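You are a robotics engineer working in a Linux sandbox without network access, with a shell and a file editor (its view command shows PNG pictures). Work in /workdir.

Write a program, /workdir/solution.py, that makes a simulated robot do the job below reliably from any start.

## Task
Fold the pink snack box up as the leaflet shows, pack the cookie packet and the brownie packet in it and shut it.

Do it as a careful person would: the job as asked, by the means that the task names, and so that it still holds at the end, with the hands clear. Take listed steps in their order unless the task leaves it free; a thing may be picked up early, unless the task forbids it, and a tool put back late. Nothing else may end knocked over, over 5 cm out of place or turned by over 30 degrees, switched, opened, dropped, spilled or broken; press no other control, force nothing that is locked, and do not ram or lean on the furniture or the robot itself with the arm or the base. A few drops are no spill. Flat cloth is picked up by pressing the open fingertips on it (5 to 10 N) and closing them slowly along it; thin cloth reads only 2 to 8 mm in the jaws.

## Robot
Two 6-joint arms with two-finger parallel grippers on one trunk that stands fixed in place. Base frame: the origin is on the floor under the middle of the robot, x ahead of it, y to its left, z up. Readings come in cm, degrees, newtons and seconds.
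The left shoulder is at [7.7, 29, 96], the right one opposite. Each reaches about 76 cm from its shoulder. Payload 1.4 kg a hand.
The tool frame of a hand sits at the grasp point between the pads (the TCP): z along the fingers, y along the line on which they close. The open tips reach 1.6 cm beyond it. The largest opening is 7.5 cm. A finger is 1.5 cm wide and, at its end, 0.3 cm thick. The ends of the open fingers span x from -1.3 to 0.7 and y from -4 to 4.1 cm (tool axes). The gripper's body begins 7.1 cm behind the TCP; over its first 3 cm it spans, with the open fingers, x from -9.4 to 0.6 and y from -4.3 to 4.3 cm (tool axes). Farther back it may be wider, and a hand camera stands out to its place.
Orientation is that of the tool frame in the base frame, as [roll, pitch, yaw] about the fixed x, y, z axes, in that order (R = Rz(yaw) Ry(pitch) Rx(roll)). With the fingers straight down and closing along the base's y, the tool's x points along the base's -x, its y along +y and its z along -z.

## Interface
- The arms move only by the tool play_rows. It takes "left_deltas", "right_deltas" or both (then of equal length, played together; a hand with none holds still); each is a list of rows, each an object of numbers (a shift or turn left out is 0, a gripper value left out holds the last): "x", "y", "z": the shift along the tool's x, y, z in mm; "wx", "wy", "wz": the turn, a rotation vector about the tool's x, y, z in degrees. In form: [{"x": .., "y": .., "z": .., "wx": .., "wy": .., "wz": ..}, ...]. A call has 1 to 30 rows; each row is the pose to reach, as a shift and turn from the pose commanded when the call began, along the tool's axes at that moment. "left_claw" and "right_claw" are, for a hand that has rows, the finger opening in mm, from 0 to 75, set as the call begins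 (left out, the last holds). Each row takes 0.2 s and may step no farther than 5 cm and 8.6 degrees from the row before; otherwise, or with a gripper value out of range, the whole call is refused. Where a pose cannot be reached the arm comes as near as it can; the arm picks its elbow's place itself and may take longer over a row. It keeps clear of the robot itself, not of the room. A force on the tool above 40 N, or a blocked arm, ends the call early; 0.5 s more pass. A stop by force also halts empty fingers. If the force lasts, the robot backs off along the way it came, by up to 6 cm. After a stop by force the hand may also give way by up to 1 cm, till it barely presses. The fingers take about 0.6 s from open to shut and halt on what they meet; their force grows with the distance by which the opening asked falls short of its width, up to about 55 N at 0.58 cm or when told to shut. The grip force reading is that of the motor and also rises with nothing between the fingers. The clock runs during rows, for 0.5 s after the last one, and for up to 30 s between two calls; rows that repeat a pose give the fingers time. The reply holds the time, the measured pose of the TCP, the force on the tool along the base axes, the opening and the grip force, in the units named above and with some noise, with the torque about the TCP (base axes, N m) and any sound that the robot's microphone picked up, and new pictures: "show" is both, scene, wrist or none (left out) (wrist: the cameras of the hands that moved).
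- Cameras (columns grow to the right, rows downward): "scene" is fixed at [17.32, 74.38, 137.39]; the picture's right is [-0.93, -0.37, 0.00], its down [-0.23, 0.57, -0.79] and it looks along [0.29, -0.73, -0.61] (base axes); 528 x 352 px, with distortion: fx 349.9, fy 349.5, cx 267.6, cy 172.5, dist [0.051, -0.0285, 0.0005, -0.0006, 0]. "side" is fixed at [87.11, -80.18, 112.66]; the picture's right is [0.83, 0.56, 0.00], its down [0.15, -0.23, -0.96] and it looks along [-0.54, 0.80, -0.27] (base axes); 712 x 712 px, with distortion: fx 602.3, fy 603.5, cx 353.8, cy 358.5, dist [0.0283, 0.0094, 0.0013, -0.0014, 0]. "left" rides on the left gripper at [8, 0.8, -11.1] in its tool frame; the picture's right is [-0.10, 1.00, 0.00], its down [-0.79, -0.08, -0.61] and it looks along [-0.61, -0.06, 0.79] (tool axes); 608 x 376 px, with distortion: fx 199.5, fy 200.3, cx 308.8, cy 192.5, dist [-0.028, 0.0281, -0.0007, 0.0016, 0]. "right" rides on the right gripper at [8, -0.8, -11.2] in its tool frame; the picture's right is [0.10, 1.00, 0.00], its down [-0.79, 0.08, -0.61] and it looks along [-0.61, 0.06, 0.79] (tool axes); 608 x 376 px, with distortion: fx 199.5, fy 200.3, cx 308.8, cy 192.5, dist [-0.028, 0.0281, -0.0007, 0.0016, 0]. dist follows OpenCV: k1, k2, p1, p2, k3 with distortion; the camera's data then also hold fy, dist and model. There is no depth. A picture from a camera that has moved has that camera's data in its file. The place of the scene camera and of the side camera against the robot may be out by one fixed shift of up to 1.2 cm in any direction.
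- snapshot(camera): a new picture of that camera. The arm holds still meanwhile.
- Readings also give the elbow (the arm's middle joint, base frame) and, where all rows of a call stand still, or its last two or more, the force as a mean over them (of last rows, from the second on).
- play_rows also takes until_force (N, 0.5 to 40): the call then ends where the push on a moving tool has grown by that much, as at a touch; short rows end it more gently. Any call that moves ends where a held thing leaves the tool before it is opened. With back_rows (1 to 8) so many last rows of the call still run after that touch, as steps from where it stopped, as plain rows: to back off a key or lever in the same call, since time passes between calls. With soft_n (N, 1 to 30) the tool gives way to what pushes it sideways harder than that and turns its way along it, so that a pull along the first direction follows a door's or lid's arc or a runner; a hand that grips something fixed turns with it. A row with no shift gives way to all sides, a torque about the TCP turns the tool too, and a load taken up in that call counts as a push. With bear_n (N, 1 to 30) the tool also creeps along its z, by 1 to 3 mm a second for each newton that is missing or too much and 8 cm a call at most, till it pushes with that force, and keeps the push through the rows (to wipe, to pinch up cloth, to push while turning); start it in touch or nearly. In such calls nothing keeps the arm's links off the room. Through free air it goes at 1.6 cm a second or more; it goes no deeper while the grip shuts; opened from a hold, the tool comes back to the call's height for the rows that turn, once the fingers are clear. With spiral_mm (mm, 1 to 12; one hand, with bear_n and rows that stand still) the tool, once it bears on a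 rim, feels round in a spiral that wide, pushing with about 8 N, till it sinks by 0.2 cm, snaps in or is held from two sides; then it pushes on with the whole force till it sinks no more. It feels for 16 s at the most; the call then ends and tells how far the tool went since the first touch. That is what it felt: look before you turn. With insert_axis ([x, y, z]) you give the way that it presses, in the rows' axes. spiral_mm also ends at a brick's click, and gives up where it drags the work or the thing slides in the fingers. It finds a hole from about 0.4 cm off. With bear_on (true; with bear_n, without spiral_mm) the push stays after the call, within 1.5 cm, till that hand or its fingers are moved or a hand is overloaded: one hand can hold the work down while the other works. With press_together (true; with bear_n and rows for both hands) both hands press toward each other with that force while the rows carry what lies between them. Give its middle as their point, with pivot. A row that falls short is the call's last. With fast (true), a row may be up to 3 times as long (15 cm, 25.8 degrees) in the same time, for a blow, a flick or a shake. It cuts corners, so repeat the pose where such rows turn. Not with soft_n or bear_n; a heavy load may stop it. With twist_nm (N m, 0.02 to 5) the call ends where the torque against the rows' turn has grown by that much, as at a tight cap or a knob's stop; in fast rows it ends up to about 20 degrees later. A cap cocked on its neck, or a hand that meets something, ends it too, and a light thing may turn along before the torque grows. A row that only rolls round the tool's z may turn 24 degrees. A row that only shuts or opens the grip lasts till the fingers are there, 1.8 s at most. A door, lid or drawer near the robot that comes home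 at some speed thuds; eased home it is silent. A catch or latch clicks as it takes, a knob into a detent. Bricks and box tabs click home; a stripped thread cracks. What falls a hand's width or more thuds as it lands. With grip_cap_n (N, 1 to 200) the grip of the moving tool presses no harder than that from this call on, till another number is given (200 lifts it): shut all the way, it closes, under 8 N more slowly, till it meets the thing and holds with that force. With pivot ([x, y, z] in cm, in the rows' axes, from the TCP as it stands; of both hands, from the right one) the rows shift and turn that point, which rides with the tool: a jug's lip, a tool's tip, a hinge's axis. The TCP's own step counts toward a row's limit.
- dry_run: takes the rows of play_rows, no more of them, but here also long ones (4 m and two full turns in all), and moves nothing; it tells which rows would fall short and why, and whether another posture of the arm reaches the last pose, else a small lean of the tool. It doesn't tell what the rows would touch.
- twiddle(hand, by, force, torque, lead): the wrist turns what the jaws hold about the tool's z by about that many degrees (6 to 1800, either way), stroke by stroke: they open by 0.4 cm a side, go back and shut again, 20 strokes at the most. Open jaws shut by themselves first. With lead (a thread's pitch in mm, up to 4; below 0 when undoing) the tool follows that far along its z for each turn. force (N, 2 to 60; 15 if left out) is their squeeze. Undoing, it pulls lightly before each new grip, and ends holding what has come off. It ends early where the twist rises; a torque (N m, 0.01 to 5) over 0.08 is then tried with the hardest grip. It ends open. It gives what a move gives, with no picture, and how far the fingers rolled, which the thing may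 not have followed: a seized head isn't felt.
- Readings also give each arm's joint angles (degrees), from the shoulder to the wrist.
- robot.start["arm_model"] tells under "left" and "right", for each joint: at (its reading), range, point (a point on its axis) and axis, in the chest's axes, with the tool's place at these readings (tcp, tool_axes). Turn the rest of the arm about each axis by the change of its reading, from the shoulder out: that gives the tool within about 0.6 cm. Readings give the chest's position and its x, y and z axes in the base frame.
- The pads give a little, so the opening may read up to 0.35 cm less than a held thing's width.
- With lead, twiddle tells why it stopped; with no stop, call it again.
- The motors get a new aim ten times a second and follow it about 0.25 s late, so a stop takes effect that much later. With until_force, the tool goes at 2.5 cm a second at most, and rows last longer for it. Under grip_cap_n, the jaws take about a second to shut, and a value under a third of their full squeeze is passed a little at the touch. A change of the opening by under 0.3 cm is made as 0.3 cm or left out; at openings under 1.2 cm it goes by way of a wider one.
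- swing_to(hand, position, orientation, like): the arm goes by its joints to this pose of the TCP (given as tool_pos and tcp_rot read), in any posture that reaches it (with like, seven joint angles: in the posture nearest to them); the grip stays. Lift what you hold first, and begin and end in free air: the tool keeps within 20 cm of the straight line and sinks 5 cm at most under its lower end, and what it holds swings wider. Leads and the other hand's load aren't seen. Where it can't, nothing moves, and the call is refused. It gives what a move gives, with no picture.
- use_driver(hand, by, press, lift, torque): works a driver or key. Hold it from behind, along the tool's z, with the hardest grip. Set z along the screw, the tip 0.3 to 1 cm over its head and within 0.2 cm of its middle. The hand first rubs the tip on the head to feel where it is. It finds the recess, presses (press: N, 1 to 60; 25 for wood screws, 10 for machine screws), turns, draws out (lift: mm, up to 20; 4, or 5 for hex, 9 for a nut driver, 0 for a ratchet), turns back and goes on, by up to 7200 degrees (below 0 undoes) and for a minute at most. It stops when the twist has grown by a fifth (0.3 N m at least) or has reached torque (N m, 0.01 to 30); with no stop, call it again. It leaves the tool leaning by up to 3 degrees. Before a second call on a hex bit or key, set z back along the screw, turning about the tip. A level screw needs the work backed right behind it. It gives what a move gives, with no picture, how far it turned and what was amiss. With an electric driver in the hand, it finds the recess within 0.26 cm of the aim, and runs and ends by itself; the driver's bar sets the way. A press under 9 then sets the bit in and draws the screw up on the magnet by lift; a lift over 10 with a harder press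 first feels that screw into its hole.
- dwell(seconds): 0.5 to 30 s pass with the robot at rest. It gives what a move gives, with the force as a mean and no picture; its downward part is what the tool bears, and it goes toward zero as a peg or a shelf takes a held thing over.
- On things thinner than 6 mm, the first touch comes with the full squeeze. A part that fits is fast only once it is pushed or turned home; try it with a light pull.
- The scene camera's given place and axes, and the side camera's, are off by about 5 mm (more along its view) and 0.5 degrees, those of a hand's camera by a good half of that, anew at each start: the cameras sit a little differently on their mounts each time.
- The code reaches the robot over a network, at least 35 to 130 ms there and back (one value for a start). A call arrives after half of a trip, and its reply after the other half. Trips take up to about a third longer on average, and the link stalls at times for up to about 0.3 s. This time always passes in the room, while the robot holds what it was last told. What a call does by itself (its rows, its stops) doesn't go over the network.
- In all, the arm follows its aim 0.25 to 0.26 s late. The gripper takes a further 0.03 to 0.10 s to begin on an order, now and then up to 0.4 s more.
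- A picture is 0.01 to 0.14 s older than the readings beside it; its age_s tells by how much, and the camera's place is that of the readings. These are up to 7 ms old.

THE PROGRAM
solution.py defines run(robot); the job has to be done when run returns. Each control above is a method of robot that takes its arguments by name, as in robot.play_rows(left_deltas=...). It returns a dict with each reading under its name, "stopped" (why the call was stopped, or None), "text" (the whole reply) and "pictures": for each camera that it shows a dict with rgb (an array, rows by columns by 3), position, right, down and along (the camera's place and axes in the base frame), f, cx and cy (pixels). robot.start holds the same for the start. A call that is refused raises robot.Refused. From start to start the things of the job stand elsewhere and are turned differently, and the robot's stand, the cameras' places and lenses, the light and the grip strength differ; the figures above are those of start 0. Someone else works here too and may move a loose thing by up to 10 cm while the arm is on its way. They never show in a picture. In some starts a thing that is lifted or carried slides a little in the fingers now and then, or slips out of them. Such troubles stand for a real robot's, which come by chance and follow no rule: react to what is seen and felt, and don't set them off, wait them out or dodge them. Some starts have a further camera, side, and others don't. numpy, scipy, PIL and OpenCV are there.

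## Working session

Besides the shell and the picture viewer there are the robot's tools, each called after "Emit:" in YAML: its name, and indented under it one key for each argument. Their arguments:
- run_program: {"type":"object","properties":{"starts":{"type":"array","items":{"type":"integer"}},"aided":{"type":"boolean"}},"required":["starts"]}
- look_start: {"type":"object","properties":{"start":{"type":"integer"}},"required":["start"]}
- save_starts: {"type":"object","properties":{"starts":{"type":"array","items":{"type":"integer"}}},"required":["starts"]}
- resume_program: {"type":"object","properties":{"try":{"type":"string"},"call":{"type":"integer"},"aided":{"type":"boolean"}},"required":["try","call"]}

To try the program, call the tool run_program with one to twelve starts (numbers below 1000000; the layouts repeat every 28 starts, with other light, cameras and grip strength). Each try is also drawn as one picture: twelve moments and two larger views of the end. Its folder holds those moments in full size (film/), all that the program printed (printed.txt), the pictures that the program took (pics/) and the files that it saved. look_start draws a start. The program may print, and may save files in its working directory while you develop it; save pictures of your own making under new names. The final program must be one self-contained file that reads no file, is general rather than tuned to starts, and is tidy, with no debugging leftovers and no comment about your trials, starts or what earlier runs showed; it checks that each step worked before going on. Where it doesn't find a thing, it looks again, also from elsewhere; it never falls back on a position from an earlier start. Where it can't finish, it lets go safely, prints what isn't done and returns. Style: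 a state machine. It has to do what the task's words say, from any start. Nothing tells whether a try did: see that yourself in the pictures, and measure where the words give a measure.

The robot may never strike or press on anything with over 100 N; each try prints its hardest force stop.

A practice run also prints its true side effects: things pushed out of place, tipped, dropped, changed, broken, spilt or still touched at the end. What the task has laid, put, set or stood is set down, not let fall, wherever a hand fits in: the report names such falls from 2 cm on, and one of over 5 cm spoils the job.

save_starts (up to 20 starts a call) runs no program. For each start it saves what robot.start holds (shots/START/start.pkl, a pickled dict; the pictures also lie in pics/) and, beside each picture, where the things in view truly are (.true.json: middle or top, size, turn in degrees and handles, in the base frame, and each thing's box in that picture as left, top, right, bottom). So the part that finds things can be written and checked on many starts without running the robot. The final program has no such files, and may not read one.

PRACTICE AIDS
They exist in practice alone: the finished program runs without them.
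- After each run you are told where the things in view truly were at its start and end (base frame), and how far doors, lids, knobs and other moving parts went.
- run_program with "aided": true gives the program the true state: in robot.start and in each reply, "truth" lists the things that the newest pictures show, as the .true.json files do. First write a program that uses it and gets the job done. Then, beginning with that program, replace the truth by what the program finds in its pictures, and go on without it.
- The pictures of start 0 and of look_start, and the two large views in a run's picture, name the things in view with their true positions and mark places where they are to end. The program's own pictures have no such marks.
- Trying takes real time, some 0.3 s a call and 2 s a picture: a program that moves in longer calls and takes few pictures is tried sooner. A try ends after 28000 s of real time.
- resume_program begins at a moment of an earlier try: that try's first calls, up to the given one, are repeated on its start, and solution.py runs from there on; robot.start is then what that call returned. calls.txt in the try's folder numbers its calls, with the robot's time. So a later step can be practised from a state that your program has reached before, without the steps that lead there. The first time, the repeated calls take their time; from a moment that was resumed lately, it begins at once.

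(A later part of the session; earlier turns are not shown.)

```bash
cd /workdir && sed -n 780,1125p src/job.py
```

```text
        floor = CARD if x < HALF_X and y < HALF_Y else BOARD * (abs(on_board.real) < 8.5 and abs(on_board.imag) < 7)
        return pose(T[:3, :3], (*T[:2, 3], self.world.x[World.TABLE] + floor + SNACK_MIDDLE))

    def spot(self, name, view):
        """Seek a packet in this view near where it was last seen; tells whether it shows."""
        T, share = self.world.locate([view], name, self.snacks[name], 17, 0.34, range(-90, 90, 12))
        if share > 0.3:
            T, share = self.world.locate([view], name, self.lying(T), 8.5, 0.15, range(-9, 10, 3))
            self.snacks[name] = T
        spotted(self, name, view, T, share)  #D
        return share > 0.3

    def find_snack(self, name):
        """Look for a packet all over the table, with the fixed camera and then from above with the hands'."""
        table = pose(None, (48, -5, self.world.x[World.TABLE] + SNACK_MIDDLE))
        for camera, point in (('scene', None), ('right', (45, -15)), ('left', (42, 15)), ('right', (55, -35)), ('right', (32, -5))):
            self.park(*(side for side in BASE if side != camera))
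            if point:
                self.vantage(camera, np.array([(*point, table[2, 3])]))
            T, share = self.world.locate([self.rig.view(camera)], name, table, 42, 0.45, range(0, 180, 12))
            if share > 0.3:
                self.snacks[name] = self.lying(T)
                return True
        return False

    def plan_snack(self, name):
        """The hand, its pose on this packet and in the box, with which the packet is easiest to pack."""
        frames, box, plans = self.world.frames(), self.world.box(), []
        halves = [-np.sign(self.in_box(n)[0, 3]) for n in SNACKS if n != name and self.packed(n)] or (1, -1)
        self.mind_snacks(*SNACKS)
        for side in BASE:
            options = []
            for half, end, tilt, roll in itertools.product(halves, (0, 180), (30, 37, 44), (0, -8, 8)):
                G = placed(ORIGIN, aim((0, sin(tilt), -cos(tilt)), (0, -1, 0)), PAD).T
                grip = pose(rot(UP, end) @ rot((0, 1, 0), roll)) @ G
                slot = pose(rot((0, 1, 0), -9 * half), (3.25 * half, 0.3, CARD + SNACK_MIDDLE + 0.45))
                poses = [(pose(None, rise * UP) @ T, opening, frames) for rise in (0, 7)
                         for T, opening in ((self.snacks[name] @ grip, 7.0), (box @ slot @ G, 5.4))]
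                options.append((abs(roll) / 10 + tilt / 100 + 0.4 * (side == 'left'), poses, (side, grip, G, slot)))
            plans.append(self.choose(side, options, arm_balls(OTHER[side], PARK[OTHER[side]], 7.5)))
        self.mind_snacks(name)
        return min(plans, key=lambda plan: plan[1])[0]

    def take_snack(self):
        """Take the next packet gently across its width, looking for it on the way down."""
        if all(map(self.packed, SNACKS)):
            return 'fold_wings'
        rig, name = self.rig, next(n for n in SNACKS if not self.packed(n))
        side, grip, G, slot = self.plan_snack(name)
        arm, above = rig.arms[side], lambda height: Step(self.snacks[name] @ grip, at=PAD).moved(height * UP)
        self.park(OTHER[side])
        for height, allowed in ((7.0, 3.0), (3.0, 1.2)):
            rig.travel(side, above(height), 7.5)
            before = self.snacks[name]
            if not self.spot(name, rig.view(side)):
                return 'take_snack' if self.find_snack(name) else None
            if np.abs(apply(before, SNACK_BALLS[:, :3]) - apply(self.snacks[name], SNACK_BALLS[:, :3])).max() > allowed:
                return 'take_snack'
        rig.move({side: above(2.6)}, speed=4)
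        rig.settle(side, 0.15)
        rig.move({side: above(0)}, speed=4)
        brief(rig, side, 'down')  #D
        rig.move({}, claws={side: 0}, rest=5, grip_cap_n=SNACK_GRIP)
        brief(rig, side, 'grip')  #D
        if arm.opening < 4 or arm.opening > 6:
            rig.insist({}, claws={side: 7.5}, grip_cap_n=200)
        rig.insist({side: above(7)}, speed=6)
        arm.load = carried(inv(G), SNACK_BALLS)
        self.cargo = side, name, G, slot
        return 'put_snack'

    def put_snack(self):
        """Carry the packet into its half of the box and set it down."""
        rig, (side, name, G, slot) = self.rig, self.cargo
        arm, above = rig.arms[side], lambda height: Step(self.world.box() @ slot @ G, at=PAD).moved(height * UP)
        if 4 < arm.opening < 6:
            rig.travel(side, above(6.5))
        if 4 < arm.opening < 6:
            self.world.loosen(0.2, 0.7)
            self.look(side)
            held = arm.pose() @ inv(G)
            seen, share = self.world.locate(self.views, name, held, 9, 0.15, (0,))
            spotted(self, name, self.views[0], seen, share)  #D
            slid = (inv(held) @ seen)[1, 3] * (share > 0.35)
            print('slid', slid)  #D
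            G = pose(None, (0, -slid, 0)) @ G
            rig.move({side: above(6)}, speed=4)
            rig.settle(side, 0.15)
            rig.insist({side: above(0)}, speed=4, rest=2)
            brief(rig, side, 'set')  #D
            rig.insist({}, claws={side: arm.opening + 0.8}, rest=3, grip_cap_n=200)
            rig.insist({side: above(7)}, speed=5)
            self.snacks[name] = self.lying(self.world.box() @ pose(None, slot[:3, 3]))
        arm.load = NO_BALLS
        self.world.loosen(0.4, 1.5)
        self.survey(side, ('base',))
        if not (self.spot(name, self.views[0]) or self.find_snack(name)):
            return None
        for other in SNACKS:
            if other != name and self.packed(other):
                self.spot(other, self.views[0])
        self.mind_snacks(*filter(self.packed, SNACKS))
        return 'take_snack'

    # ------------------------------------------------------------ the lid's flaps
    def through(self, **angles):
        """States that lead from the present one to these angles."""
        end = self.imagine(**angles)
        return [self.world.x + s * (end - self.world.x) for s in span(0, 1, 8 / max(np.abs(end - self.world.x).max(), 8))[1:]]

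    def hand_at(self, side, x):
        """The balls of a gripping arm in this state of the box."""
        return arm_balls(side, self.world.frames(x)[NAMES.index(self.grips[side])] @ self.grip_pose(side), 0.3)

    def pinch_poses(self, name, G, states, others):
        k, frames = NAMES.index(name), [self.world.frames(x) for x in states]
        poses = [(F[k] @ G, 0.3, F, other) for F, other in zip(frames, others)]
        return poses[::-1] + [(frames[0][k] @ G @ pose(None, (0, 0, -d)), PINCH_OPENING, frames[0], others[0]) for d in (0, 4)]

    def fold_wings(self):
        """Both hands take the lid's wings by their faces and turn them far beyond square, one after the other."""
        self.world.expect(2.5, **{n: self.world.angle(n) for n in ('lid', 'tuck', 'wingL', 'wingR')})
        self.park('right')
        tops = {}
        for side in BASE:
            name, options = 'wing' + side[0].upper(), []
            for top in WING_BENDS:
                states = [self.imagine(**{'wingL': WING_ASIDE, name: a}) for a in (self.world.angle(name), 50, 95, top)]
                others = [self.hand_at(OTHER[side], x) if OTHER[side] in self.grips else FAR_AWAY for x in states]
                for G, _, v, lean in self.pinches(name, (3.7,), (19.0, 20.2), range(30, 67, 6)):
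                    options.append((lean / 200 + v / 20 - top / 12, self.pinch_poses(name, G, states, others), (G, top)))
            G, tops[name] = self.choose(side, options)[0]
            if not self.take(side, name, G):
                return None
        print(tops)  #D
        rests = {name: SPRING_BACK * top for name, top in tops.items()}
        for name, other in itertools.permutations(tops):
            self.carry(self.through(**{name: tops[name], other: WING_ASIDE}), speed=8, turn=35)
        self.carry(self.through(**rests), speed=8, turn=35)
        self.let_go('left', 'right')
        self.world.expect(4.0, **{name: rest - 4 for name, rest in rests.items()})
        self.world.loosen(0.5, 2)
        return 'crease_wings'

    def crease_wings(self):
        """Both hands roll the wings on and squeeze them against the lid, so that they spring back to square."""
        rig, rolls = self.rig, {}
        for side in BASE:
            name, options = 'wing' + side[0].upper(), []
            for v, tilt, camera in itertools.product((17.5, 19.0), range(-20, -66, -9), (-1, 1)):
                roll = Roll(name, v, tilt, camera, 0)
                poses = self.roll_poses(roll, (self.world.angle(name) - 15, 100, 175), 2)
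                if side == 'left':
                    poses.append((*poses[-1][:2], self.frames(wingL=175, tuck=TUCK_BEND)))
                options.append((-tilt / 100, poses, roll))
            rolls[side] = self.choose(side, options)[0]
        print(rolls)  #D
        before = lambda roll: self.rolling(roll, self.world.angle(roll.flap) - 12)
        for side, roll in rolls.items():
            step, opening = before(roll)
            rig.travel(side, step.back(3), opening)
        self.look('left', 'right')
        rig.move({side: before(roll)[0] for side, roll in rolls.items()}, speed=4)
        for side in rolls:
            rig.settle(side, 0.2)
        self.roll_over(rolls, WING_KEYS, 1.5)
        self.world.expect(2.0, wingL=175, wingR=175)
        self.grips = dict.fromkeys(BASE, 'lid')
        self.wait(2)
        self.unroll('right', rolls['right'])
        self.roll = tuple(rolls['left'])
        return 'fold_tuck'

    def unroll(self, side, roll):
        """Let a squeezed wing spring back, and take the hand away."""
        for angle in (130, 80):
            step, opening = self.rolling(roll, angle)
            self.rig.insist({side: step}, claws={side: opening}, speed=4, rest=0, grip_cap_n=200)
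        self.let_go(side, opening=opening + 0.5, back=3.5)
        brief(self.rig, side, 'unrolled')  #D
        self.world.expect(5.0, **{roll.flap: 95})
        self.world.loosen(0.4, 1.5)

    def fold_tuck(self):
        """The left hand holds the lid while the right hand turns the tuck flap over."""
        rig, options, k = self.rig, [], NAMES.index('lid')
        for first, last in itertools.product((25, 15, 5), (0, -8, -15)):
            states = [self.imagine(lid=first + s * (last - first), tuck=s * TUCK_BEND) for s in (0, 0.35, 0.7, 1)]
            others = [self.hand_at('left', x) for x in states]
            cost = max(rig.trouble('left', F[k] @ self.grip_pose('left'), 0.3, F, FAR_AWAY) for F in map(self.world.frames, states))
            for G, _, _, _ in self.pinches('tuck', (3.8,), (-3, 0, 3), range(0, 61, 12)):
                options.append((cost + first / 100 - last / 30, self.pinch_poses('tuck', G, states, others), (G, first, last)))
        G, first, last = self.choose('right', options)[0]
        print('tuck', G[:3, 2:].T, first, last)  #D
        self.carry(self.through(lid=first))
        self.world.expect(3.0, lid=first - 2)
        self.world.loosen(0.4, 1.5)
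        if not self.take('right', 'tuck', G):
            return None
        self.carry(self.through(lid=last, tuck=TUCK_BEND), speed=8, turn=35)
        self.wait(1)
        self.carry(self.through(lid=8, tuck=SPRING_BACK * TUCK_BEND), speed=8, turn=35)
        self.let_go('right')
        self.unroll('left', Roll(*self.roll))
        self.world.expect(4.0, lid=5, tuck=SPRING_BACK * TUCK_BEND)
        self.survey('left', ('front', 'outerL', 'wingL'))
        return 'lower_lid'

    # ------------------------------------------------------------ closing
    def hold_ridge(self, states, force):
        """Hold the box down by the top of its left wall, with the fingers leaning away from the lid."""
        frames, options = [self.world.frames(x) for x in states], []
        for v, lean, tilt, camera in itertools.product((-2, 0), (32, 40, 48), (-15, 0, 15, 30), (-1, 1)):
            R = rot((1, 0, 0), tilt) @ aim((sin(lean), 0, -cos(lean)), (0, camera, 0))
            step = self.step((-8.7, v, WALL + CARD), R, lowest(R))
            options.append((lean / 30 + abs(tilt) / 40, [(step.moved(0.2 * UP).pushing(-force * UP), 0, F) for F in frames], step))
        step = self.choose('left', options)[0]
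        held = inv(self.world.box()) @ step.T
        self.rig.travel('left', step.moved(2.5 * UP), 0)
        self.look('left')
        self.press('left', Step(self.world.box() @ held, at=step.at), force, 1.2)

    def closing(self, lid, tuck):
        """The box with its lid so far shut; the side walls push the wings in on the way."""
        return self.imagine(lid=lid, tuck=tuck)

    def lower_lid(self):
        """Push the lid down so far that it stays half shut, with its wings inside."""
        rig, first, tuck = self.rig, self.world.angle('lid') - 7, self.world.angle('tuck')
        self.hold_ridge([self.closing(a, tuck) for a in (first + 7, 45, 85)], 14)
        push = self.pusher('right', Push(('lid',), (4.0, 20.5), lambda a: self.closing(a, tuck), 1.5), span(first, LID_BEND, 45))
        start = push(first, first)[0]
        rig.travel('right', start.back(ENTRY), 0)
        rig.move({'right': start}, speed=7)
        rig.move({'right': push(first, 40)}, speed=6)  #D
        brief(rig, 'right', 'half')  #D
        rig.move({'right': push(40, LID_BEND)}, speed=6, rest=5)
        brief(rig, 'right', 'down')  #D
        rig.move({'right': push(LID_BEND, 38)}, speed=7)
        brief(rig, 'right', 'off')  #D
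        return self.check_lid(50, tuck)

    def check_lid(self, lid, tuck):
        """See from the side how far the lid is shut, and go on from there."""
        rest = max(self.world.angle('tuck') if lid < 80 else 0, 65)
        others = [self.closing(a, b) for a, b in ((90, 90), (72, 90), (72, rest), (50, rest), (25, rest), (5, rest))]
        self.world.suppose(self.closing(lid, tuck))
        self.world.expect(5.0, lid=lid, tuck=tuck)
        self.world.expect(3.0, wingL=self.world.angle('wingL'), wingR=self.world.angle('wingR'))
        self.world.loosen(0.3, 1.5)
        self.survey('right', ('tuck', 'wingR', 'front'), others)
        lid, tuck = self.world.angle('lid'), self.world.angle('tuck')
        print('lid seen', round(lid), round(tuck))  #D
        return 'finish' if lid > 86 else 'tuck_in'

    def straddle(self, R, place, lid, tuck, opening, force=0.0):
        """The step with the near fingertip on the tuck flap and the far one over the lid, which it follows."""
        frames, R = self.world.frames(self.closing(lid, tuck)), self.level() @ R
        flap, top = frames[NAMES.index('tuck')], frames[NAMES.index('lid')]
        near = -np.sign(R[:, 1] @ self.level()[:, 1])
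        at = (0.7 * np.clip(R[:, 0] @ flap[:3, 2] / 0.15, -1, 1), near * opening / 2, 1.6)
        return placed(apply(flap, (place, 23.45 + TUCK_TOUCH, 0)), R, np.array(at), force * flap[:3, 2] + np.interp(lid, (48, 58), (0, 2.8)) * top[:3, 2] * (force > 0))

    def tuck_in(self):
        """Lead the tuck flap in behind the front wall with one finger and press the lid home with the other."""
        rig, lid, tuck = self.rig, self.world.angle('lid'), self.world.angle('tuck')
        start = min(lid, 54)
        way = [(lid, tuck - 25, 0), (lid, tuck, 0)] + [(a, b, 0.07 * (b - tuck + 7)) for a, b in (
            ((lid + start) / 2 + 1, 85), (start + 3, 104), (58, TUCK_LEAD), (68, TUCK_LEAD), (76, TUCK_LEAD - 5))]

        def pressing(R, place, angle, force):
            frames, R = self.world.frames(self.closing(angle, 90)), self.level() @ R
            top, far = frames[NAMES.index('lid')], np.sign(R[:, 1] @ self.level()[:, 1])
            at = (0.7 * np.clip(R[:, 0] @ top[:3, 2] / 0.15, -1, 1), far * PRESS_OPENING / 2, 1.6)
            return placed(apply(top, (place, 23.45 - TUCK_TOUCH, 0)), R, np.array(at), force * top[:3, 2])
        options = []
        for dip, lean, camera, place in itertools.product((58, 66, 50), (0, 12, 24), (-1, 1), (0.5, 3)):
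            R = rot((1, 0, 0), 90 - dip) @ aim((-sin(lean), 0, -cos(lean)), (camera, 0, 0))
            poses = [(self.straddle(R, place, a, b, LEAD_OPENING, f), LEAD_OPENING, self.world.frames(self.closing(a, b))) for a, b, f in way[::2]]
            poses.append((pressing(R, place, 90, 5), PRESS_OPENING, self.world.frames(self.closing(90, 90))))
            options.append((abs(dip - 58) / 25 + lean / 40 + place / 20, poses, (R, place)))
        R, place = self.choose('right', options)[0]
        print('lead', R[:, 2], R[:, 0], place)  #D
        lead = lambda a, b, force: self.straddle(R, place, a, b, LEAD_OPENING, force)
        rig.travel('right', lead(*way[0]).back(2), LEAD_OPENING)
        self.look('right')
        rig.move({'right': lead(*way[0])}, speed=4)
        rig.settle('right', 0.15)
        for w in way[1:]:  #D
            rig.move({'right': lead(*w)}, speed=3)  #D
            brief(rig, 'right', f'lead {w[0]:.0f} {w[1]:.0f} miss {self.level().T @ rig.miss("right")}')  #D
        rig.insist({'right': pressing(R, place, 78, 2.5)}, claws={'right': PRESS_OPENING}, speed=3)
        brief(rig, 'right', 'opened')  #D
        for a, f in ((85, 3.5), (92, 6)):  #D
            rig.insist({'right': pressing(R, place, a, f)}, speed=3)  #D
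            brief(rig, 'right', f'lid {a}')  #D
        self.wait(5)
        rig.move({'right': [pressing(R, place, a, 0) for a in (88, 70)]}, speed=4)
        self.wait(1)
        brief(rig, 'right', 'off')  #D
        state = self.check_lid(89, 90)
        return state if state == 'finish' else None  #D
        return state

    def finish(self):
        self.unpress('left')
        self.park('left', 'right')
        self.wait(10)  #D
        return None


LID_BEND = 80.0
TUCK_LEAD = 115.0
TUCK_TOUCH = 2.5
LEAD_OPENING = 3.4
PRESS_OPENING = 5.5
EAR_OPENING = 5.0
PINCH_OPENING = 2.6
SCOOP_OPENING = 4.5
SAG = 4.0
ENTRY = 5.0
LIFT_TIP = 17.0
LOW_TIP = 8.0
BACK_BEND = 172.0
FORK_BEND = 118.0
PROP_TIP = 11.0
ROLL = 10.0
WING_BENDS = (136, 130, 124, 118)
WING_ASIDE = 58.0
TUCK_BEND = 108.0
SPRING_BACK = 0.59
SNACK_GRIP = 4.0
PAD = np.array([0.0, 0.0, 1.1])
LOCKED = {'outer': 90, 'top': 84, 'inner': 96, 'ear_f': 90, 'ear_b': 90}
SIGN = {'R': 1, 'L': -1}
SIDE = {'right': 1, 'left': -1}
FAR_AWAY = np.array([[0.0, 0.0, 0.0, 1.0]])
PARK = {'left': pose(aim(heading(0, 80), heading(0, 170)), (31, 42, 97)),
        'right': pose(aim(heading(15, 80), heading(15, 170)), (31, -26, 97))}
PUSH_AXES = hands(range(0, 360, 22), (12, 25, 40, 55), 30) + hands(range(0, 360, 45), (70,), 30)
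WALL_KEYS = (25, 50, 75, 100, 122, 140)
WING_KEYS = (100, 122, 140)
```

```bash
cd /workdir && cat src/devv.py src/dev.py; cat fake.py; cat fkall.sh
```

```text
def overlay(W, view, scale=2, x=None):
    T = W.camera(view, x); fr = W.frames(x); im = cv2.resize(view.rgb, None, fx=scale, fy=scale, interpolation=cv2.INTER_CUBIC)
    rim = W.rim(view, T, fr, (W.x if x is None else x)[W.FOLD])
    if len(rim.point):
        d, found = W.seek(view, rim, np.full(len(rim.point), 3.0))
        for a, g_, b_, f, dd in zip(rim.pixel, rim.gap, rim.band, found, d):
            cv2.circle(im, tuple(int(v) for v in (a+0.5)*scale), 2 if scale > 1 else 1, ((0,255,0) if g_ else (0,0,255) if b_ else (0,255,255)) if f and abs(dd) < 1.6 else ((255,0,0) if g_ or b_ else (255,160,0)), -1)
    return im
import pickle, os, builtins, glob, json
from PIL import Image
np.set_printoptions(precision=2, suppress=True, linewidth=160)
REAL = 'runs' in os.getcwd()
_out = open('out.txt', 'w') if REAL else None
def print(*a, **k):
    builtins.print(*a, file=_out, flush=True)
TRUE = {'front wall':'front','back wall':'back','right front ear':'ear_fR','left front ear':'ear_fL','right back ear':'ear_bR','left back ear':'ear_bL','right outer wall':'outerR','left outer wall':'outerL','right wall top':'topR','left wall top':'topL','right inner wall':'innerR','left inner wall':'innerL','lid':'lid','right lid wing':'wingR','left lid wing':'wingL','tuck flap':'tuck'}
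def truth_of(rep):
    out = {}
    for t in rep.get('truth') or []:
        n = t['name']
        out['box' if n == 'pink snack box' else TRUE.get(n[15:], n)] = t
    return out
SHORT = lambda k: k.replace('ear_', 'e').replace('outer', 'o').replace('inner', 'i').replace('top', 't').replace('wing', 'w').replace('front', 'F').replace('back', 'B')
_last = {}
def tline(rep, full=False):
    t = truth_of(rep); b = t.get('box'); now = {SHORT(k): round(t[k]['now']) for k in HINGES if k in t}
    for n in SNACKS:
        p = t.get(n + ' packet')
        if p: now[n[:2]] = f"{p['centre'][0]},{p['centre'][1]},{p['centre'][2]},{p['yaw']:.0f}" + (f",t{p['tilt']}" if p['tilt'] else '')
    if b: now['box'] = f"{b['centre'][0]},{b['centre'][1]},{b['yaw']:.0f}" + (f",t{b['tilt']},z{b['centre'][2]}" if b['tilt'] else '')
    out = ' '.join(f'{k}={v}' for k, v in now.items() if (v != 0 if full else v != _last.get(k, 0)))
    _last.update(now); return out
class Spy:
    def __init__(s, robot): s.robot = robot; s.start = robot.start; s.log = [dict(robot.start, call='start', n=0)]; s.n = 0; s.rig = None
    def __getattr__(s, name):
        if name.startswith('__'): raise AttributeError(name)
        def f(**k):
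            r = getattr(s.robot, name)(**k); s.n += 1
            e = dict(r, call=name, n=s.n, wall=time.time())
            if s.rig:
                e['cmd'] = {h: a.command.copy() for h, a in s.rig.arms.items()}; e['x'] = s.rig.world.x.copy(); e['P'] = s.rig.world.P.astype('f4') if name == 'snapshot' else None
                if name == 'snapshot': e['balls'] = s.rig.balls()
            s.log.append(e)
            if r.get('stopped'): print(s.n, 'STOP', r['stopped'])
            for l in r['text'].split('\n'):
                if ('sound' in l or 'heard' in l or 'click' in l or 'thud' in l or 'short' in l) : print(s.n, '  >>', l[:150])
            return r
        return f
def brief(g, h, tag='', at=None):
    if not REAL: return
    a = g.arms[h]; B = g.world.box(); at = a.goal.at if at is None else at; f = lambda v, n: ','.join(f'{x:.{n}f}' for x in v)
    print(g.robot.n, tag, h[0], f(apply(inv(B) @ a.pose(), at), 1), 'F', f(B[:3, :3].T @ a.force(), 0), 'w', round(a.opening, 2), tline(g.reply))
def use_truth(g, spread=2.0):
    for k, t in truth_of(g.reply).items():
        if k in HINGES: g.world.expect(spread if abs(t['now']) > 0.5 else 0.3, **{k: t['now']})
def report(g, fit, views, tag=''):
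    if not REAL: return
    W = g.world; t = truth_of(g.robot.log[-1]); b = t.get('box')
    for v in views: Image.fromarray(overlay(W, v, 1)).save(f'o{g.robot.n:03d}_{v.name}.jpg', quality=90)
    err = ' '.join(f"{SHORT(k)}={W.angle(k):.0f}" + (f"/{t[k]['now']:.0f}" if k in t else '') for k in HINGES if W.doubt(k) > 0.4 and (abs(W.angle(k) - t[k]['now']) > 2.5 if k in t else abs(W.angle(k)) > 3))
    x = W.x[W.PLACE]
    print(g.robot.n, 'look', tag, '+'.join(v.name[0] for v in views), f"{fit['share']:.2f} n{fit['seen'].sum():.0f}", (f"d {x[0]-b['centre'][0]:.1f},{x[1]-b['centre'][1]:.1f},{(x[2]-b['yaw']+180)%360-180:.1f}" if b else f'{x}'), err, f'tip {W.x[40]:.0f}/{b["tilt"] if b else 0}' if W.x[40] > 1 else '')
def explain(j, side, cost, poses, other):
    import sys
    poses = [(*p, other)[:4] for p in poses]; tr = [j.rig.trouble(side, *p) for p in poses]; n = int(np.argmax(tr)); T, w, F, other = poses[n]; who = sys._getframe(1)
    while who.f_code.co_name in ('choose', 'plan_push', 'pusher'): who = who.f_back
    if max(tr) < (0.7 if REAL else float(os.environ.get('TR', 0.7))) or (who.f_code.co_name in ('plan_ear', 'place_blank') and cost > 3.9): return
    gaps = j.rig.gaps(side, T, w, F, other); i = np.maximum(ROOM - gaps, 0).argmax(); S_ = T; T = as_step(T).T; b = arm_balls(side, T, w); pg = panel_gaps(F, b)[:, i]
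    what = NAMES[pg.argmin()] if pg.min() < gaps[i] + 0.01 else 'table' if b[i, 2] - b[i, 3] - j.world.x[36] < gaps[i] + 0.01 else 'shelf' if b[i, 0] < 25 else 'other'
    print(' plan', who.f_code.co_name, side[0], f'cost {cost:.1f} worst {n}/{len(poses)} {tr[n]:.1f} strain {j.rig.arms[side].strain(S_):.1f} ball {i} gap {gaps[i]:.1f} {what}', solve_arm(side, T)[0].round().astype(int))
def spotted(j, name, view, T, share):
    if not REAL: return
    p = truth_of(j.rig.robot.log[-1]).get(name + ' packet'); im = view.rgb.copy()
    cv2.polylines(im, [view.project(j.world.camera(view), apply(T, np.c_[SNACK_OUTLINE, [0] * 4])).round().astype(np.int32)], True, (0, 255, 0))
    Image.fromarray(im).save(f's{j.rig.robot.n:03d}_{name}.jpg', quality=90)
    print(j.rig.robot.n, 'spot', name, view.name[0], f'{share:.2f}', *((T[:3, 3] - p['centre']).round(1), round((math.degrees(math.atan2(T[1, 0], T[0, 0])) - p['yaw'] + 90) % 180 - 90)) if p else [T[:3, 3]])
def upgrade(j):
    if isinstance(j.snacks, list):
        j.snacks = {n: pose(rot(UP, a), (*c, 77.65)) for n, (c, a) in zip(SNACKS, j.snacks)}; j.bends = {}; j.rig.clicks = 0; j.mind_snacks()
        for a in j.rig.arms.values(): a.load = NO_BALLS
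def after_lock(self):
    self.world.expect(0.2, front=88.5, back=88.5, **{n + S: angle for n, angle in LOCKED.items() for S in 'LR'})
    self.world.loosen(0.4, 1.5)
    self.hold('right', 0); self.let_go('right', back=7); self.park('right')
    self.carry([self.imagine((43.5, y, -90)) for y in (1, 3, 5)]); self.let_go('left', back=7)
    self.world.loosen(0.4, 1.5); self.survey('left', ('base',))
    return 'take_snack'
Job.after_lock = after_lock
def shot(g, *cams, tag=''):
    fit, views = g.look(*cams); report(g, fit, views, tag); return fit
def down(p, yaw=0, tilt=0, head=None):
    R = rot(UP, yaw) @ np.diag([-1.0, 1, -1]); a = math.radians(yaw if head is None else head)
    return pose(rot([math.sin(a), -math.cos(a), 0], tilt) @ R, p)
def dev_begin(g):
    W = g.world; b = truth_of(g.reply)['box']
    for i, v in zip(range(37, 40), (*b['centre'][:2], b['yaw'])): W.forget(i, v, 0.4)
    for h in BASE: g.swing(h, g.arms[h].pose())
    c = np.array(b['centre'])
    for h, sg in (('right', -1), ('left', 1)):
        hd = math.degrees(math.atan2(c[1]-sg*30, c[0]-6)); dist = math.hypot(c[1]-sg*30, c[0]-6); t0 = np.clip((dist-38)*2, 8, 45)
        if h == 'right': g.move({'left': down((28, 46, 97))}, speed=20)
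        for k, (yaw, z, w) in enumerate(((0, 12, 7.5), (55, 9, 0), (-55, 9, 7.5))):
            T = down(c + (0, 0, z), hd+yaw, t0, hd); T[:3, 3] += -T[:3, 0]*[3, 3, 0]
            while slack(h, T) < 5: T[:2, 3] -= (cos(hd), sin(hd))
            g.move({h: T}, speed=20, turn=40, claws={h: w}); g.look(h, *(['scene'] if (h, k) == ('right', 0) else []))
        if h == 'right': g.move({'right': down((30, -22, 95), 30, 10)}, speed=20, turn=40)
def start_no():
    return int(re.findall(r'start(\d+)', os.getcwd())[-1]) if REAL else int(os.environ.get('ST', 21))
import re
VAR = lambda: start_no() // 28
def key_of(rep): return f"{start_no()}_{rep['time']:.1f}_{rep['left_tool_pos'][0]:.1f}_{rep['right_tool_pos'][1]:.1f}"
def run(robot):
    s = Spy(robot); state = 'begin'
    if robot.start['time'] <= 1: job = Job(s)
    else:
        found = []
        for f in glob.glob(f'/workdir/runs/*start{start_no()}*/ck_*.key'):
            k = json.load(open(f)); found.append((abs(k['time'] - robot.start['time']) + sum(np.abs(np.subtract(k[n], robot.start[n])).sum() for n in ('left_tool_pos', 'right_tool_pos')), f))
        d, f = min(found); print('resume', f, round(d, 2))
        state, s.n, job = pickle.load(open(f[:-4] + '.pkl', 'rb')); job = thaw(job); upgrade(job); job.rig.robot = s; job.rig.take(robot.start)
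        state = RESUME_AS or state
    s.rig = g = job.rig
    try:
        count = 0
        while state and state != STOP_AT and count < 60:
            state = getattr(job, state)(); count += 1
            if 'time' not in s.log[-1]: g.take(s.dwell(seconds=0.5))
            last = s.log[-1]; print(f"== {s.n} t{last['time']:.0f} ->", state, tline(last, True) if REAL else '')
            if REAL:
                g.robot = None; reply, g.reply = g.reply, None
                pickle.dump((state, s.n, freeze(job)), open(f'ck_{s.n:03d}_{state}.pkl', 'wb')); g.robot, g.reply = s, reply
                json.dump({'time': last['time'], **{n: list(map(float, last[n])) for n in ('left_tool_pos', 'right_tool_pos')}}, open(f'ck_{s.n:03d}_{state}.key', 'w'))
    except Exception:
        import traceback; print(traceback.format_exc())
    finally:
        if REAL: pickle.dump(s.log, open('log.pkl', 'wb'))
def freeze(o, memo=None):
    memo = {} if memo is None else memo
    if type(o).__name__ in ('Job', 'Rig', 'Arm', 'World', 'Step'):
        if id(o) not in memo:
            memo[id(o)] = d = {'__class': type(o).__name__}; d.update({k: freeze(v, memo) if k != 'views' else [] for k, v in o.__dict__.items()})
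        return memo[id(o)]
    return {k: freeze(v, memo) for k, v in o.items()} if isinstance(o, dict) else o
def thaw(d, memo=None):
    memo = {} if memo is None else memo
    if isinstance(d, dict) and '__class' in d:
        if id(d) not in memo:
            memo[id(d)] = o = object.__new__(globals()[d['__class']]); o.__dict__.update({k: thaw(v, memo) for k, v in d.items() if k != '__class'})
        return memo[id(d)]
    return {k: thaw(v, memo) for k, v in d.items()} if isinstance(d, dict) else d
STOP_AT = RESUME_AS = None
# kinematic stand-in: checks that a program runs and that its poses are reachable
import pickle, sys, json, numpy as np, os
os.environ.setdefault('ST', sys.argv[1])
import solution as S
from scipy.spatial.transform import Rotation
RIG=[]
_init=S.Rig.__init__
def init(s,r): _init(s,r); RIG.append(s)
S.Rig.__init__=init
class Fake:
    def __init__(s,st):
        s.start=pickle.load(open(f'shots/{st}/start.pkl','rb'))
        s.start['truth']=json.load(open(f'shots/{st}/pics/000_scene.true.json'))['things']
        s.r=dict(s.start); s.T={h:S.read_pose(s.r,h) for h in S.BASE}; s.t=0; s.n=0
        s.lens={h:S.inv(s.T[h])@S.View(h,s.r['pictures'][h]).given for h in S.BASE}
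    def rep(s):
        for h,T in s.T.items(): s.r[h+'_tool_pos']=T[:3,3].tolist(); s.r[h+'_tcp_rot']=Rotation.from_matrix(T[:3,:3]).as_euler('xyz',degrees=True).tolist()
        s.r['time']=s.t; s.n+=1; return dict(s.r)
    def play_rows(s,**k):
        P={}
        for h in S.BASE:
            if h+'_deltas' in k:
                P[h]=[s.T[h]@S.pose(S.from_turn([r['wx'],r['wy'],r['wz']]),np.array([r['x'],r['y'],r['z']])/10) for r in k[h+'_deltas']]
                w=min(P[h],key=lambda T:S.slack(h,T))
                if S.slack(h,w)<2: print('call',s.n+1,h,'slack',round(S.slack(h,w),1),S.solve_arm(h,w)[0].round())
                s.T[h]=P[h][-1]; n=len(P[h])
            if h+'_claw' in k: s.r[h+'_gripper_width']=max(k[h+'_claw']/10, 5.0 if k.get('grip_cap_n')==S.SNACK_GRIP else 0.2)
        s.r['text']='click click' if k.get('grip_cap_n')==6 else ''
        g=99;lo=99;sh=99;pk=99
        for i in range(n):
            a,b=(S.arm_balls(h,P[h][i] if h in P else s.T[h],s.r[h+'_gripper_width']) for h in S.BASE)
            g=min(g,(np.linalg.norm(a[:,None,:3]-b[None,:,:3],axis=-1)-a[:,3:]-b[:,3]).min())
            th=RIG[-1].things if RIG else []
            if len(th): pk=min(pk,(S.cdist(np.vstack([a,b])[:,:3],th[:,:3])-th[:,3]-np.vstack([a,b])[:,3:]).min())
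            c=np.vstack([a[48:-8],b[48:-8]]); lo=min(lo,(c[:,2]-c[:,3]-76).min())
            sh=min(sh,(np.hypot(np.maximum(c[:,0]-14,0),np.maximum(c[:,2]-89.5,0))-c[:,3]).min())
        if g<1 or lo<0.5 or sh<1.5 or pk<0.7: print('call',s.n+1,'arms gap %.1f table %.1f shelf %.1f packets %.1f'%(g,lo,sh,pk))
        s.t+=0.2*n+0.6; return s.rep()
    def swing_to(s,hand,position,orientation):
        s.T[hand]=S.pose(Rotation.from_euler('xyz',orientation,degrees=True).as_matrix(),position); return s.rep()
    def snapshot(s,camera):
        p=dict(s.start['pictures'][camera]); p['rgb']=p['rgb']*0; s.t+=0.2
        if camera in S.BASE:
            C=s.T[camera]@s.lens[camera]; p.update(position=C[:3,3],right=C[:3,0],down=C[:3,1],along=C[:3,2])
        s.n+=1; return dict(pictures={camera:p},text='',stopped=None,truth=s.start['truth'])
    def dwell(s,seconds): s.t+=seconds; return s.rep()
S.Arm.give=lambda *a:0
S.Arm.lag=lambda *a:np.zeros(6)
def touch(self,side,step,way=None): self.move({side:step}); return 0.0
S.Rig.touch=touch
S.Rig.look=lambda g,*c,**k:({'share':1.0,'seen':np.full(17,30.),'agreed':np.full(17,30.)},[g.view(x) for x in c])
S.Job.spot=lambda *a:True
if __name__=="__main__":
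    f=Fake(int(sys.argv[1])%28); S.run(f); print("time",round(f.t),"calls",f.n)
#!/bin/bash
# kinematic dry runs of the given layouts, from a frozen copy; results in fk/N.txt
mkdir -p fk; cat src/kin.py src/model.py src/see.py src/arm.py src/job.py src/devv.py src/dev.py > fk/solution.py; cp fake.py fk/; ln -sfn ../shots fk/shots
cd fk; for s in "$@"; do OMP_NUM_THREADS=1 OPENBLAS_NUM_THREADS=1 nice -n 19 python3 fake.py $s > $s.txt 2>&1; done
```

```bash
cd /workdir && cat t17.py t10.py t16.py mont.py bench.py; cat runs/033_start25/out.txt | head -80
```

```text
import pickle, numpy as np, cv2, solution as S, sys
k=2.0; tiles=[]
for n in range(28):
    st=pickle.load(open(f'shots/{n}/start.pkl','rb'))
    xs=100-np.arange(int(88*k))/k; ys=62-np.arange(int(130*k))/k
    X=np.stack(np.broadcast_arrays(xs[:,None],ys[None,:],76.0),-1)
    im=np.zeros(X.shape,np.uint8)
    for c in ('scene','right') if len(sys.argv)<2 else sys.argv[1:]:
        if c not in st['pictures']: continue
        v=S.View(c,st['pictures'][c]); u=v.project(v.given,X); ok=v.within(u,1)
        if c=='right':
            T=S.read_pose(st,'right'); ok&=~S.hidden(S.carried(T,S.hand_balls(7.5)),v.given[:3,3],X.reshape(-1,3)).reshape(ok.shape)&(X[...,1]<-15)
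        im[ok]=S.sample(v.rgb,u)[ok]
    for y in (-40,0): im[::4,int((62-y)*k)]=255
    im[int(60*k),::4]=255
    cv2.putText(im,str(n),(3,14),0,0.5,(255,255,0),2); tiles.append(im[...,::-1])
cv2.imwrite('v/a.png',np.vstack([np.hstack(tiles[i:i+7]) for i in range(0,28,7)]))
import sys; sys.argv=['x','25']
from bench import *
import time
for st in range(28):
    f=Fake(st); g=S.Rig(f); W=g.world
    t={a['name']:a for c in ('scene','left','right','side') if os.path.exists(f'shots/{st}/pics/000_{c}.true.json') for a in json.load(open(f'shots/{st}/pics/000_{c}.true.json'))['things']}
    V={c:View(c,p) for c,p in f.start['pictures'].items()}
    for c,v in V.items():
        v.balls=g.balls()
        if c in BASE: v.joints=g.arms[c].joints
    line=f'{st:2d}'; t0=time.time()
    for cams in (['scene'],['scene','left','right']):
        T,sh=W.locate([V[c] for c in cams],'box',pose(None,(48,8,76.2)),52,0.6,range(-180,180,4)); b=t['pink snack box']
        line+=f" | {sh:.2f} {(T[:2,3]-b['centre'][:2]).round(1)} {(math.degrees(math.atan2(T[1,0],T[0,0]))-b['yaw']+180)%360-180:.0f}"
    W.x[World.PLACE]=(*b['centre'][:2],b['yaw'])
    for n in SNACKS:
        T,sh=W.locate([V[c] for c in ['scene']],n,pose(None,(48,-10,77.6)),32,0.4,range(0,180,8)); b=t[n+' packet']
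        line+=f" || {sh:.2f} {(T[:2,3]-b['centre'][:2]).round(1)} {(math.degrees(math.atan2(T[1,0],T[0,0]))-b['yaw']+90)%180-90:.0f}"
    print(line, f'{time.time()-t0:.1f}s')
import json, numpy as np, cv2, solution as S
edges={0:26,1:30,2:32,3:26,4:31,5:31,6:26,7:26,8:36,9:25,10:21,11:24,12:26,13:37,14:33,15:25,16:26,17:26,18:26,19:26,20:24,21:22,22:23,23:32,24:26,25:32,26:31,27:29}
k=2.2; tiles=[]
names=set()
for n in range(28):
    th={}
    for c in ('scene','left','right','side'):
        try:
            for t in json.load(open(f'shots/{n}/pics/000_{c}.true.json'))['things']: th[t['name']]=t
        except FileNotFoundError: pass
    names|=set(th)
    im=np.full((int(85*k),int(112*k),3),255,np.uint8)
    px=lambda P: np.round(np.c_[(62-np.array(P)[:,1])*k,(85-np.array(P)[:,0])*k]).astype(np.int32)
    for y in range(-40,61,20): cv2.polylines(im,[px([(0,y),(85,y)])],False,(225,225,225) if y else (160,160,160))
    for x in (20,40,60,80): cv2.polylines(im,[px([(x,-50),(x,62)])],False,(225,225,225))
    cv2.polylines(im,[px([(edges[n],-50),(edges[n],62)])],False,(0,0,0))
    b=th['pink snack box']; B=S.pose(S.rot(S.UP,b['yaw']),b['centre'])
    for o in S.OUTLINE: cv2.polylines(im,[px(S.apply(B,np.c_[o,[0]*len(o)]))],True,(200,80,220))
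    line=f"{n:2d} e{edges[n]} box {b['centre'][0]:.0f},{b['centre'][1]:.0f},{b['yaw']:.0f}"
    for name,t in th.items():
        if name.startswith('pink'): continue
        T=S.pose(S.rot(S.UP,t.get('yaw',0)),t['centre']); sx,sy=np.array(t['size'][:2])/2
        cv2.polylines(im,[px(S.apply(T,[(-sx,-sy,0),(sx,-sy,0),(sx,sy,0),(-sx,sy,0)]))],True,(0,120,0) if 'board' in name else (0,0,200))
        if 'packet' not in name: line+=f" | {name[:8]} {t['centre'][0]:.0f},{t['centre'][1]:.0f},{t.get('yaw',0):.0f}"
    for y in (30,-30): cv2.circle(im,tuple(px([(6,y)])[0].tolist()),4,(0,0,0),-1)
    cv2.putText(im,str(n),(3,14),0,0.5,(0,0,0)); cv2.rectangle(im,(0,0),im.shape[1::-1],(0,0,0)); tiles.append(im); print(line)
print([n for n in names if not n.startswith('pink')])
cv2.imwrite('v/a.png',np.vstack([np.hstack(tiles[i:i+7]) for i in range(0,28,7)]))
import sys, numpy as np
from PIL import Image, ImageDraw
def mont(files,cols,out='v/a.png',w=None):
    ims=[Image.open(f).convert('RGB') if isinstance(f,str) else Image.fromarray(f) for f in files]
    w=w or ims[0].width
    ims=[i.resize((w,int(i.height*w/i.width)),Image.LANCZOS) for i in ims]
    h=max(i.height for i in ims); rows=-(-len(ims)//cols)
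    M=Image.new('RGB',(w*cols,h*rows))
    for k,i in enumerate(ims):
        if isinstance(files[k],str): ImageDraw.Draw(i).text((3,3),files[k].split('/')[-1],fill=(255,255,0))
        M.paste(i,(k%cols*w,k//cols*h))
    M.save(out)
if __name__=='__main__':
    mont(sys.argv[3:],int(sys.argv[1]),w=int(sys.argv[2]))
import sys, os
if len(sys.argv)<2: sys.argv.append('25')
from fake import *
from solution import *
def job_at(place, st=25, **ang):
    f=Fake(st); j=S.Job(S.Spy(f)); j.world.x[World.PLACE]=place
    for k,v in ang.items(): j.world.x[j.world.index(k)]=v
    for h in BASE: j.rig.swing(h, PARK[h])
    return j
def why(j, side, T, w, frames, other=FAR_AWAY):
    g=j.rig.gaps(side,T,w,frames,other); lack=np.maximum(ROOM-g,0); i=lack.argmax()
    b=arm_balls(side,T,w); pg=panel_gaps(frames,b)[:,i]
    return f"tr {j.rig.trouble(side,T,w,frames,other):.2f} slack {slack(side,T):.0f} ball {i} gap {g[i]:.1f} ({NAMES[pg.argmin()]} {pg.min():.1f}, z {b[i,2]-b[i,3]-76:.1f}) q {solve_arm(side,T)[0].round()}"
resume /workdir/runs/027_start25/ck_258_take_snack.key 0.11
261 look  l 0.69 n106 d 0.6,-0.1,-0.5  
264 round l -11.4,6.5,14.6 F 0,0,-1 w 2.48 F=89 B=89 tuck=-1 tR=84 iR=96 wR=1 efL=90 oL=90 tL=84 iL=95 co=44.1,1.2,77.3,-87 br=44.4,8.5,77.3,-90 box=43.4,4.8,-90
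265 shut l -11.4,6.5,14.6 F 0,0,-1 w 0.2 wL=3 co=44.3,1.4,77.3,-88 br=44.6,8.6,77.3,-91 box=43.5,4.9,-91
266 look  l 0.83 n89 d 0.7,-0.1,-0.1  
268 look  r 0.75 n125 d 0.7,-0.5,-0.5 wR=-4/1 wL=10/3 
271 round r 11.3,7.0,14.6 F -0,-0,-1 w 2.6 efR=90 oR=90 co=44.3,1.3,77.4,-88 br=44.6,8.6,77.4,-91
272 shut r 11.3,6.9,14.6 F -0,-0,-1 w 0.2 wR=-1 wL=0 co=44.7,1.1,77.4,-86 br=44.7,8.4,77.4,-89 box=43.8,4.6,-89
273 look  r 0.78 n81 d 0.6,-0.3,-1.2 wL=10/0 
{'wingL': 136, 'wingR': 130}
274   >> left hand out of reach, approached as far as the arm can: row 18 (row 18: the arm would meet the other arm; short by 0.2 cm and 6.0 degrees)
274 carried l -5.6,3.6,14.9 F 0,-0,0 w 0.2 B=90 lid=-1 wR=51 wL=124 co=44.9,1.2,77.3,-89 br=45.3,8.5,77.4,-92 box=44.2,4.8,-92
274 carried r 9.9,3.4,15.1 F -0,-0,0 w 0.21 
275 carried l -10.5,3.9,14.8 F 2,0,-1 w 0.2 lid=0 wR=124 wL=46 co=45.1,1.2,77.4,-87 br=45.3,8.5,77.4,-90 box=44.3,4.8,-90
275 carried r 5.3,3.2,15.0 F 1,-1,-0 w 0.2 
276 carried l -9.3,3.1,15.0 F 1,1,-0 w 0.2 lid=-1 wR=70 wL=70 co=44.7,1.3,77.4,-89,t1 br=45.1,8.6,77.5,-92,t1 box=44.0,4.9,-92,t1,z76.2
276 carried r 8.8,2.6,15.1 F -0,-0,-0 w 0.2 
== 278 t634 -> crease_wings F=90 lid=-1 tuck=-1 efR=90 oR=90 tR=84 iR=96 wR=63 efL=90 oL=90 tL=84 iL=95 wL=64 co=44.7,1.4,77.3,-89 br=45.1,8.7,77.3,-92 box=44.0,5.0,-92
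{'left': Roll(flap='wingL', place=17.5, tilt=-20, camera=1, lean=0), 'right': Roll(flap='wingR', place=19.0, tilt=-20, camera=-1, lean=0)}
284 look  l+r 0.88 n205 d 0.6,-0.3,-0.4 wR=70/63 
288 roll 100 l -7.3,3.3,11.6 F 3,3,-1 w 4.1 wR=100 wL=100 co=44.7,1.4,77.5,-89,t1 br=45.1,8.7,77.5,-92,t1 box=44.0,5.0,-92,t1,z76.3
288 roll 100 r 7.4,3.2,12.8 F -1,-0,0 w 4.11 
289 roll 122 l -6.4,3.9,11.5 F 2,1,-0 w 3.41 wR=112 wL=115 co=46.0,1.4,77.4,-89 br=46.2,8.6,77.4,-91 box=45.1,4.9,-91
289 roll 122 r 6.5,4.3,13.1 F -2,-0,0 w 3.42 
290 roll 140 l -6.0,4.7,11.6 F 3,1,-0 w 2.42 wR=122 wL=131 co=46.1,1.3,77.5,-88,t1 br=46.1,8.6,77.4,-89,t1 box=45.2,4.8,-90,t1,z76.2
290 roll 140 r 6.3,5.4,13.2 F -3,-0,-1 w 2.44 
291 shut l -5.6,6.6,11.6 F 4,1,-1 w 0.55 wR=172 wL=172 co=45.9,1.9,77.4,-88 br=45.9,9.1,77.4,-89 box=45.0,5.3,-90
291 shut r 6.0,7.2,13.0 F -5,0,-1 w 0.41 
296 unrolled r 11.8,3.4,14.5 F -1,0,-1 w 4.54 wR=99 co=45.5,0.5,77.3,-89 br=45.5,7.7,77.3,-89 box=44.6,3.9,-90
== 296 t669 -> fold_tuck B=90 lid=-1 tuck=-1 efR=90 oR=90 tR=84 iR=96 wR=99 efL=90 oL=90 tL=84 iL=95 wL=172 co=45.5,0.5,77.3,-89 br=45.5,7.7,77.3,-89 box=44.6,3.9,-90
tuck [[-0.41 -0.91  0.  ]
 [ 0.   27.25  0.13]] 15 -15
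297 carried l -5.9,4.7,12.1 F 1,3,-0 w 0.54 B=91 lid=8 co=45.1,0.5,77.4,-88 br=45.1,7.7,77.4,-89 box=44.3,3.9,-89
299 look  r 0.96 n80 d 0.6,-0.3,-0.8 lid=12/9 
304 round r -0.0,3.4,20.2 F 1,-1,2 w 2.64 lid=9 co=45.2,0.4,77.4,-88,t1 br=45.2,7.7,77.4,-89,t1 box=44.4,3.8,-89,t1,z76.2
305 shut r -0.1,3.3,20.4 F -0,0,1 w 0.21 lid=8 tuck=0 co=45.3,0.4,77.5,-88,t1 br=45.2,7.6,77.5,-89,t1 box=44.5,3.8,-89,t1,z76.3
306 look  r 0.91 n69 d 0.2,-0.0,-0.4 lid=12/8 
307 carried l -6.7,8.4,12.0 F -0,-3,1 w 0.54 B=90 lid=-5 tuck=103 co=45.6,0.6,77.9,-87,t6 br=45.5,7.8,77.9,-88,t6 box=44.7,4.0,-89,t6,z76.8
307 carried r 0.0,6.6,17.1 F 0,-2,-0 w 0.21 
309 carried l -6.7,5.5,12.5 F 1,3,-0 w 0.53 lid=6 tuck=64 co=45.5,0.7,77.6,-87,t2 br=45.3,7.9,77.6,-88,t2 box=44.8,4.1,-88,t2,z76.4
309 carried r -0.3,2.2,19.0 F 1,-1,-0 w 0.2 
315 unrolled l -11.9,2.6,12.4 F 2,2,-1 w 4.56 lid=1 tuck=56 wL=104 co=45.3,0.7,77.3,-85 br=44.9,7.9,77.3,-86 box=44.4,4.1,-86
317 look  l 0.81 n124 d 0.3,-0.5,-1.2 lid=3/1 
== 318 t708 -> lower_lid F=90 lid=1 tuck=56 efR=90 oR=90 tR=84 iR=96 wR=99 oL=90 tL=84 iL=95 wL=104 co=45.3,0.7,77.3,-85 br=44.9,7.9,77.3,-86 box=44.4,4.1,-86
320 look  l 0.89 n161 d 0.4,-0.4,-1.3  
322 press l -9.1,-1.8,5.4 F 1,-0,-14 w 0.0 
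325 half r 3.9,1.0,13.4 F 1,-2,-2 w 0.0 B=92 lid=36 tuck=55 wL=103
326 down r 3.9,-2.7,6.8 F 2,-0,1 w 0.0 B=91 lid=81
327 off r 4.1,1.3,12.8 F -0,1,0 w 0.0 lid=45
329 look  r 0.90 n124 d 0.4,-0.1,-0.2  
lid seen 49 54
== 330 t756 -> tuck_in F=90 B=91 lid=45 tuck=55 oR=90 tR=84 iR=96 wR=99 oL=90 tL=85 iL=95 wL=103 co=45.3,0.7,77.3,-85 br=44.9,7.9,77.3,-86 box=44.4,4.0,-86
lead [ 0.    0.53 -0.85] [1. 0. 0.] 0.5
332 look  r 0.81 n107 d 0.5,0.0,-0.4  
337 lead 49 54 miss [-0.06  0.04  0.14] r 0.6,-5.2,12.9 F -0,0,0 w 3.4 B=90 lid=48 tuck=61
338 lead 50 85 miss [-0.11  0.74  0.67] r 0.6,-5.4,11.0 F -0,2,-1 w 3.41 lid=55 tuck=77
339 lead 52 104 miss [-0.1   0.81  0.59] r 0.6,-5.1,10.2 F -0,4,-2 w 3.42 B=89 lid=58 tuck=91
340 lead 58 115 miss [-0.08  1.02  0.86] r 0.6,-5.3,8.7 F 0,5,-2 w 3.43 lid=65 tuck=98
341 lead 68 115 miss [-0.05  0.74  0.81] r 0.5,-5.6,6.8 F 0,5,-1 w 3.43 lid=74 tuck=99 co=45.4,0.7,77.3,-85 br=44.9,7.9,77.3,-85 box=44.5,4.0,-86
342 lead 76 110 miss [0.01 0.54 0.35] r 0.5,-5.8,5.7 F -0,5,-2 w 3.44 lid=80 tuck=96
343 opened r 0.7,-3.1,7.0 F 0,-2,-1 w 5.55 B=90 lid=82 iL=94
344 lid 85 r 0.8,-3.5,5.7 F -0,-1,-2 w 5.56 B=91 lid=89 tuck=91
345 lid 92 r 0.9,-3.5,5.1 F -0,0,-6 w 5.56 lid=92 tuck=88
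348 off r 0.2,-2.5,9.2 F -0,1,-1 w 5.54 
350 look  r 0.90 n95 d 0.5,-0.1,-0.2 lid=95/92 
lid seen 95 90
== 351 t802 -> finish F=90 B=91 lid=92 tuck=88 efR=90 tR=84 iR=96 wR=99 oL=90 tL=85 iL=94 wL=103 co=45.4,0.7,77.3,-85 br=44.9,7.9,77.3,-85 box=44.5,4.0,-86
== 355 t821 -> None F=90 lid=92 tuck=88 efR=90 oR=90 tR=84 iR=96 wR=99 oL=90 tL=85 iL=94 co=45.4,0.7,77.3,-85 br=44.9,7.9,77.3,-85 box=44.5,4.0,-86
```

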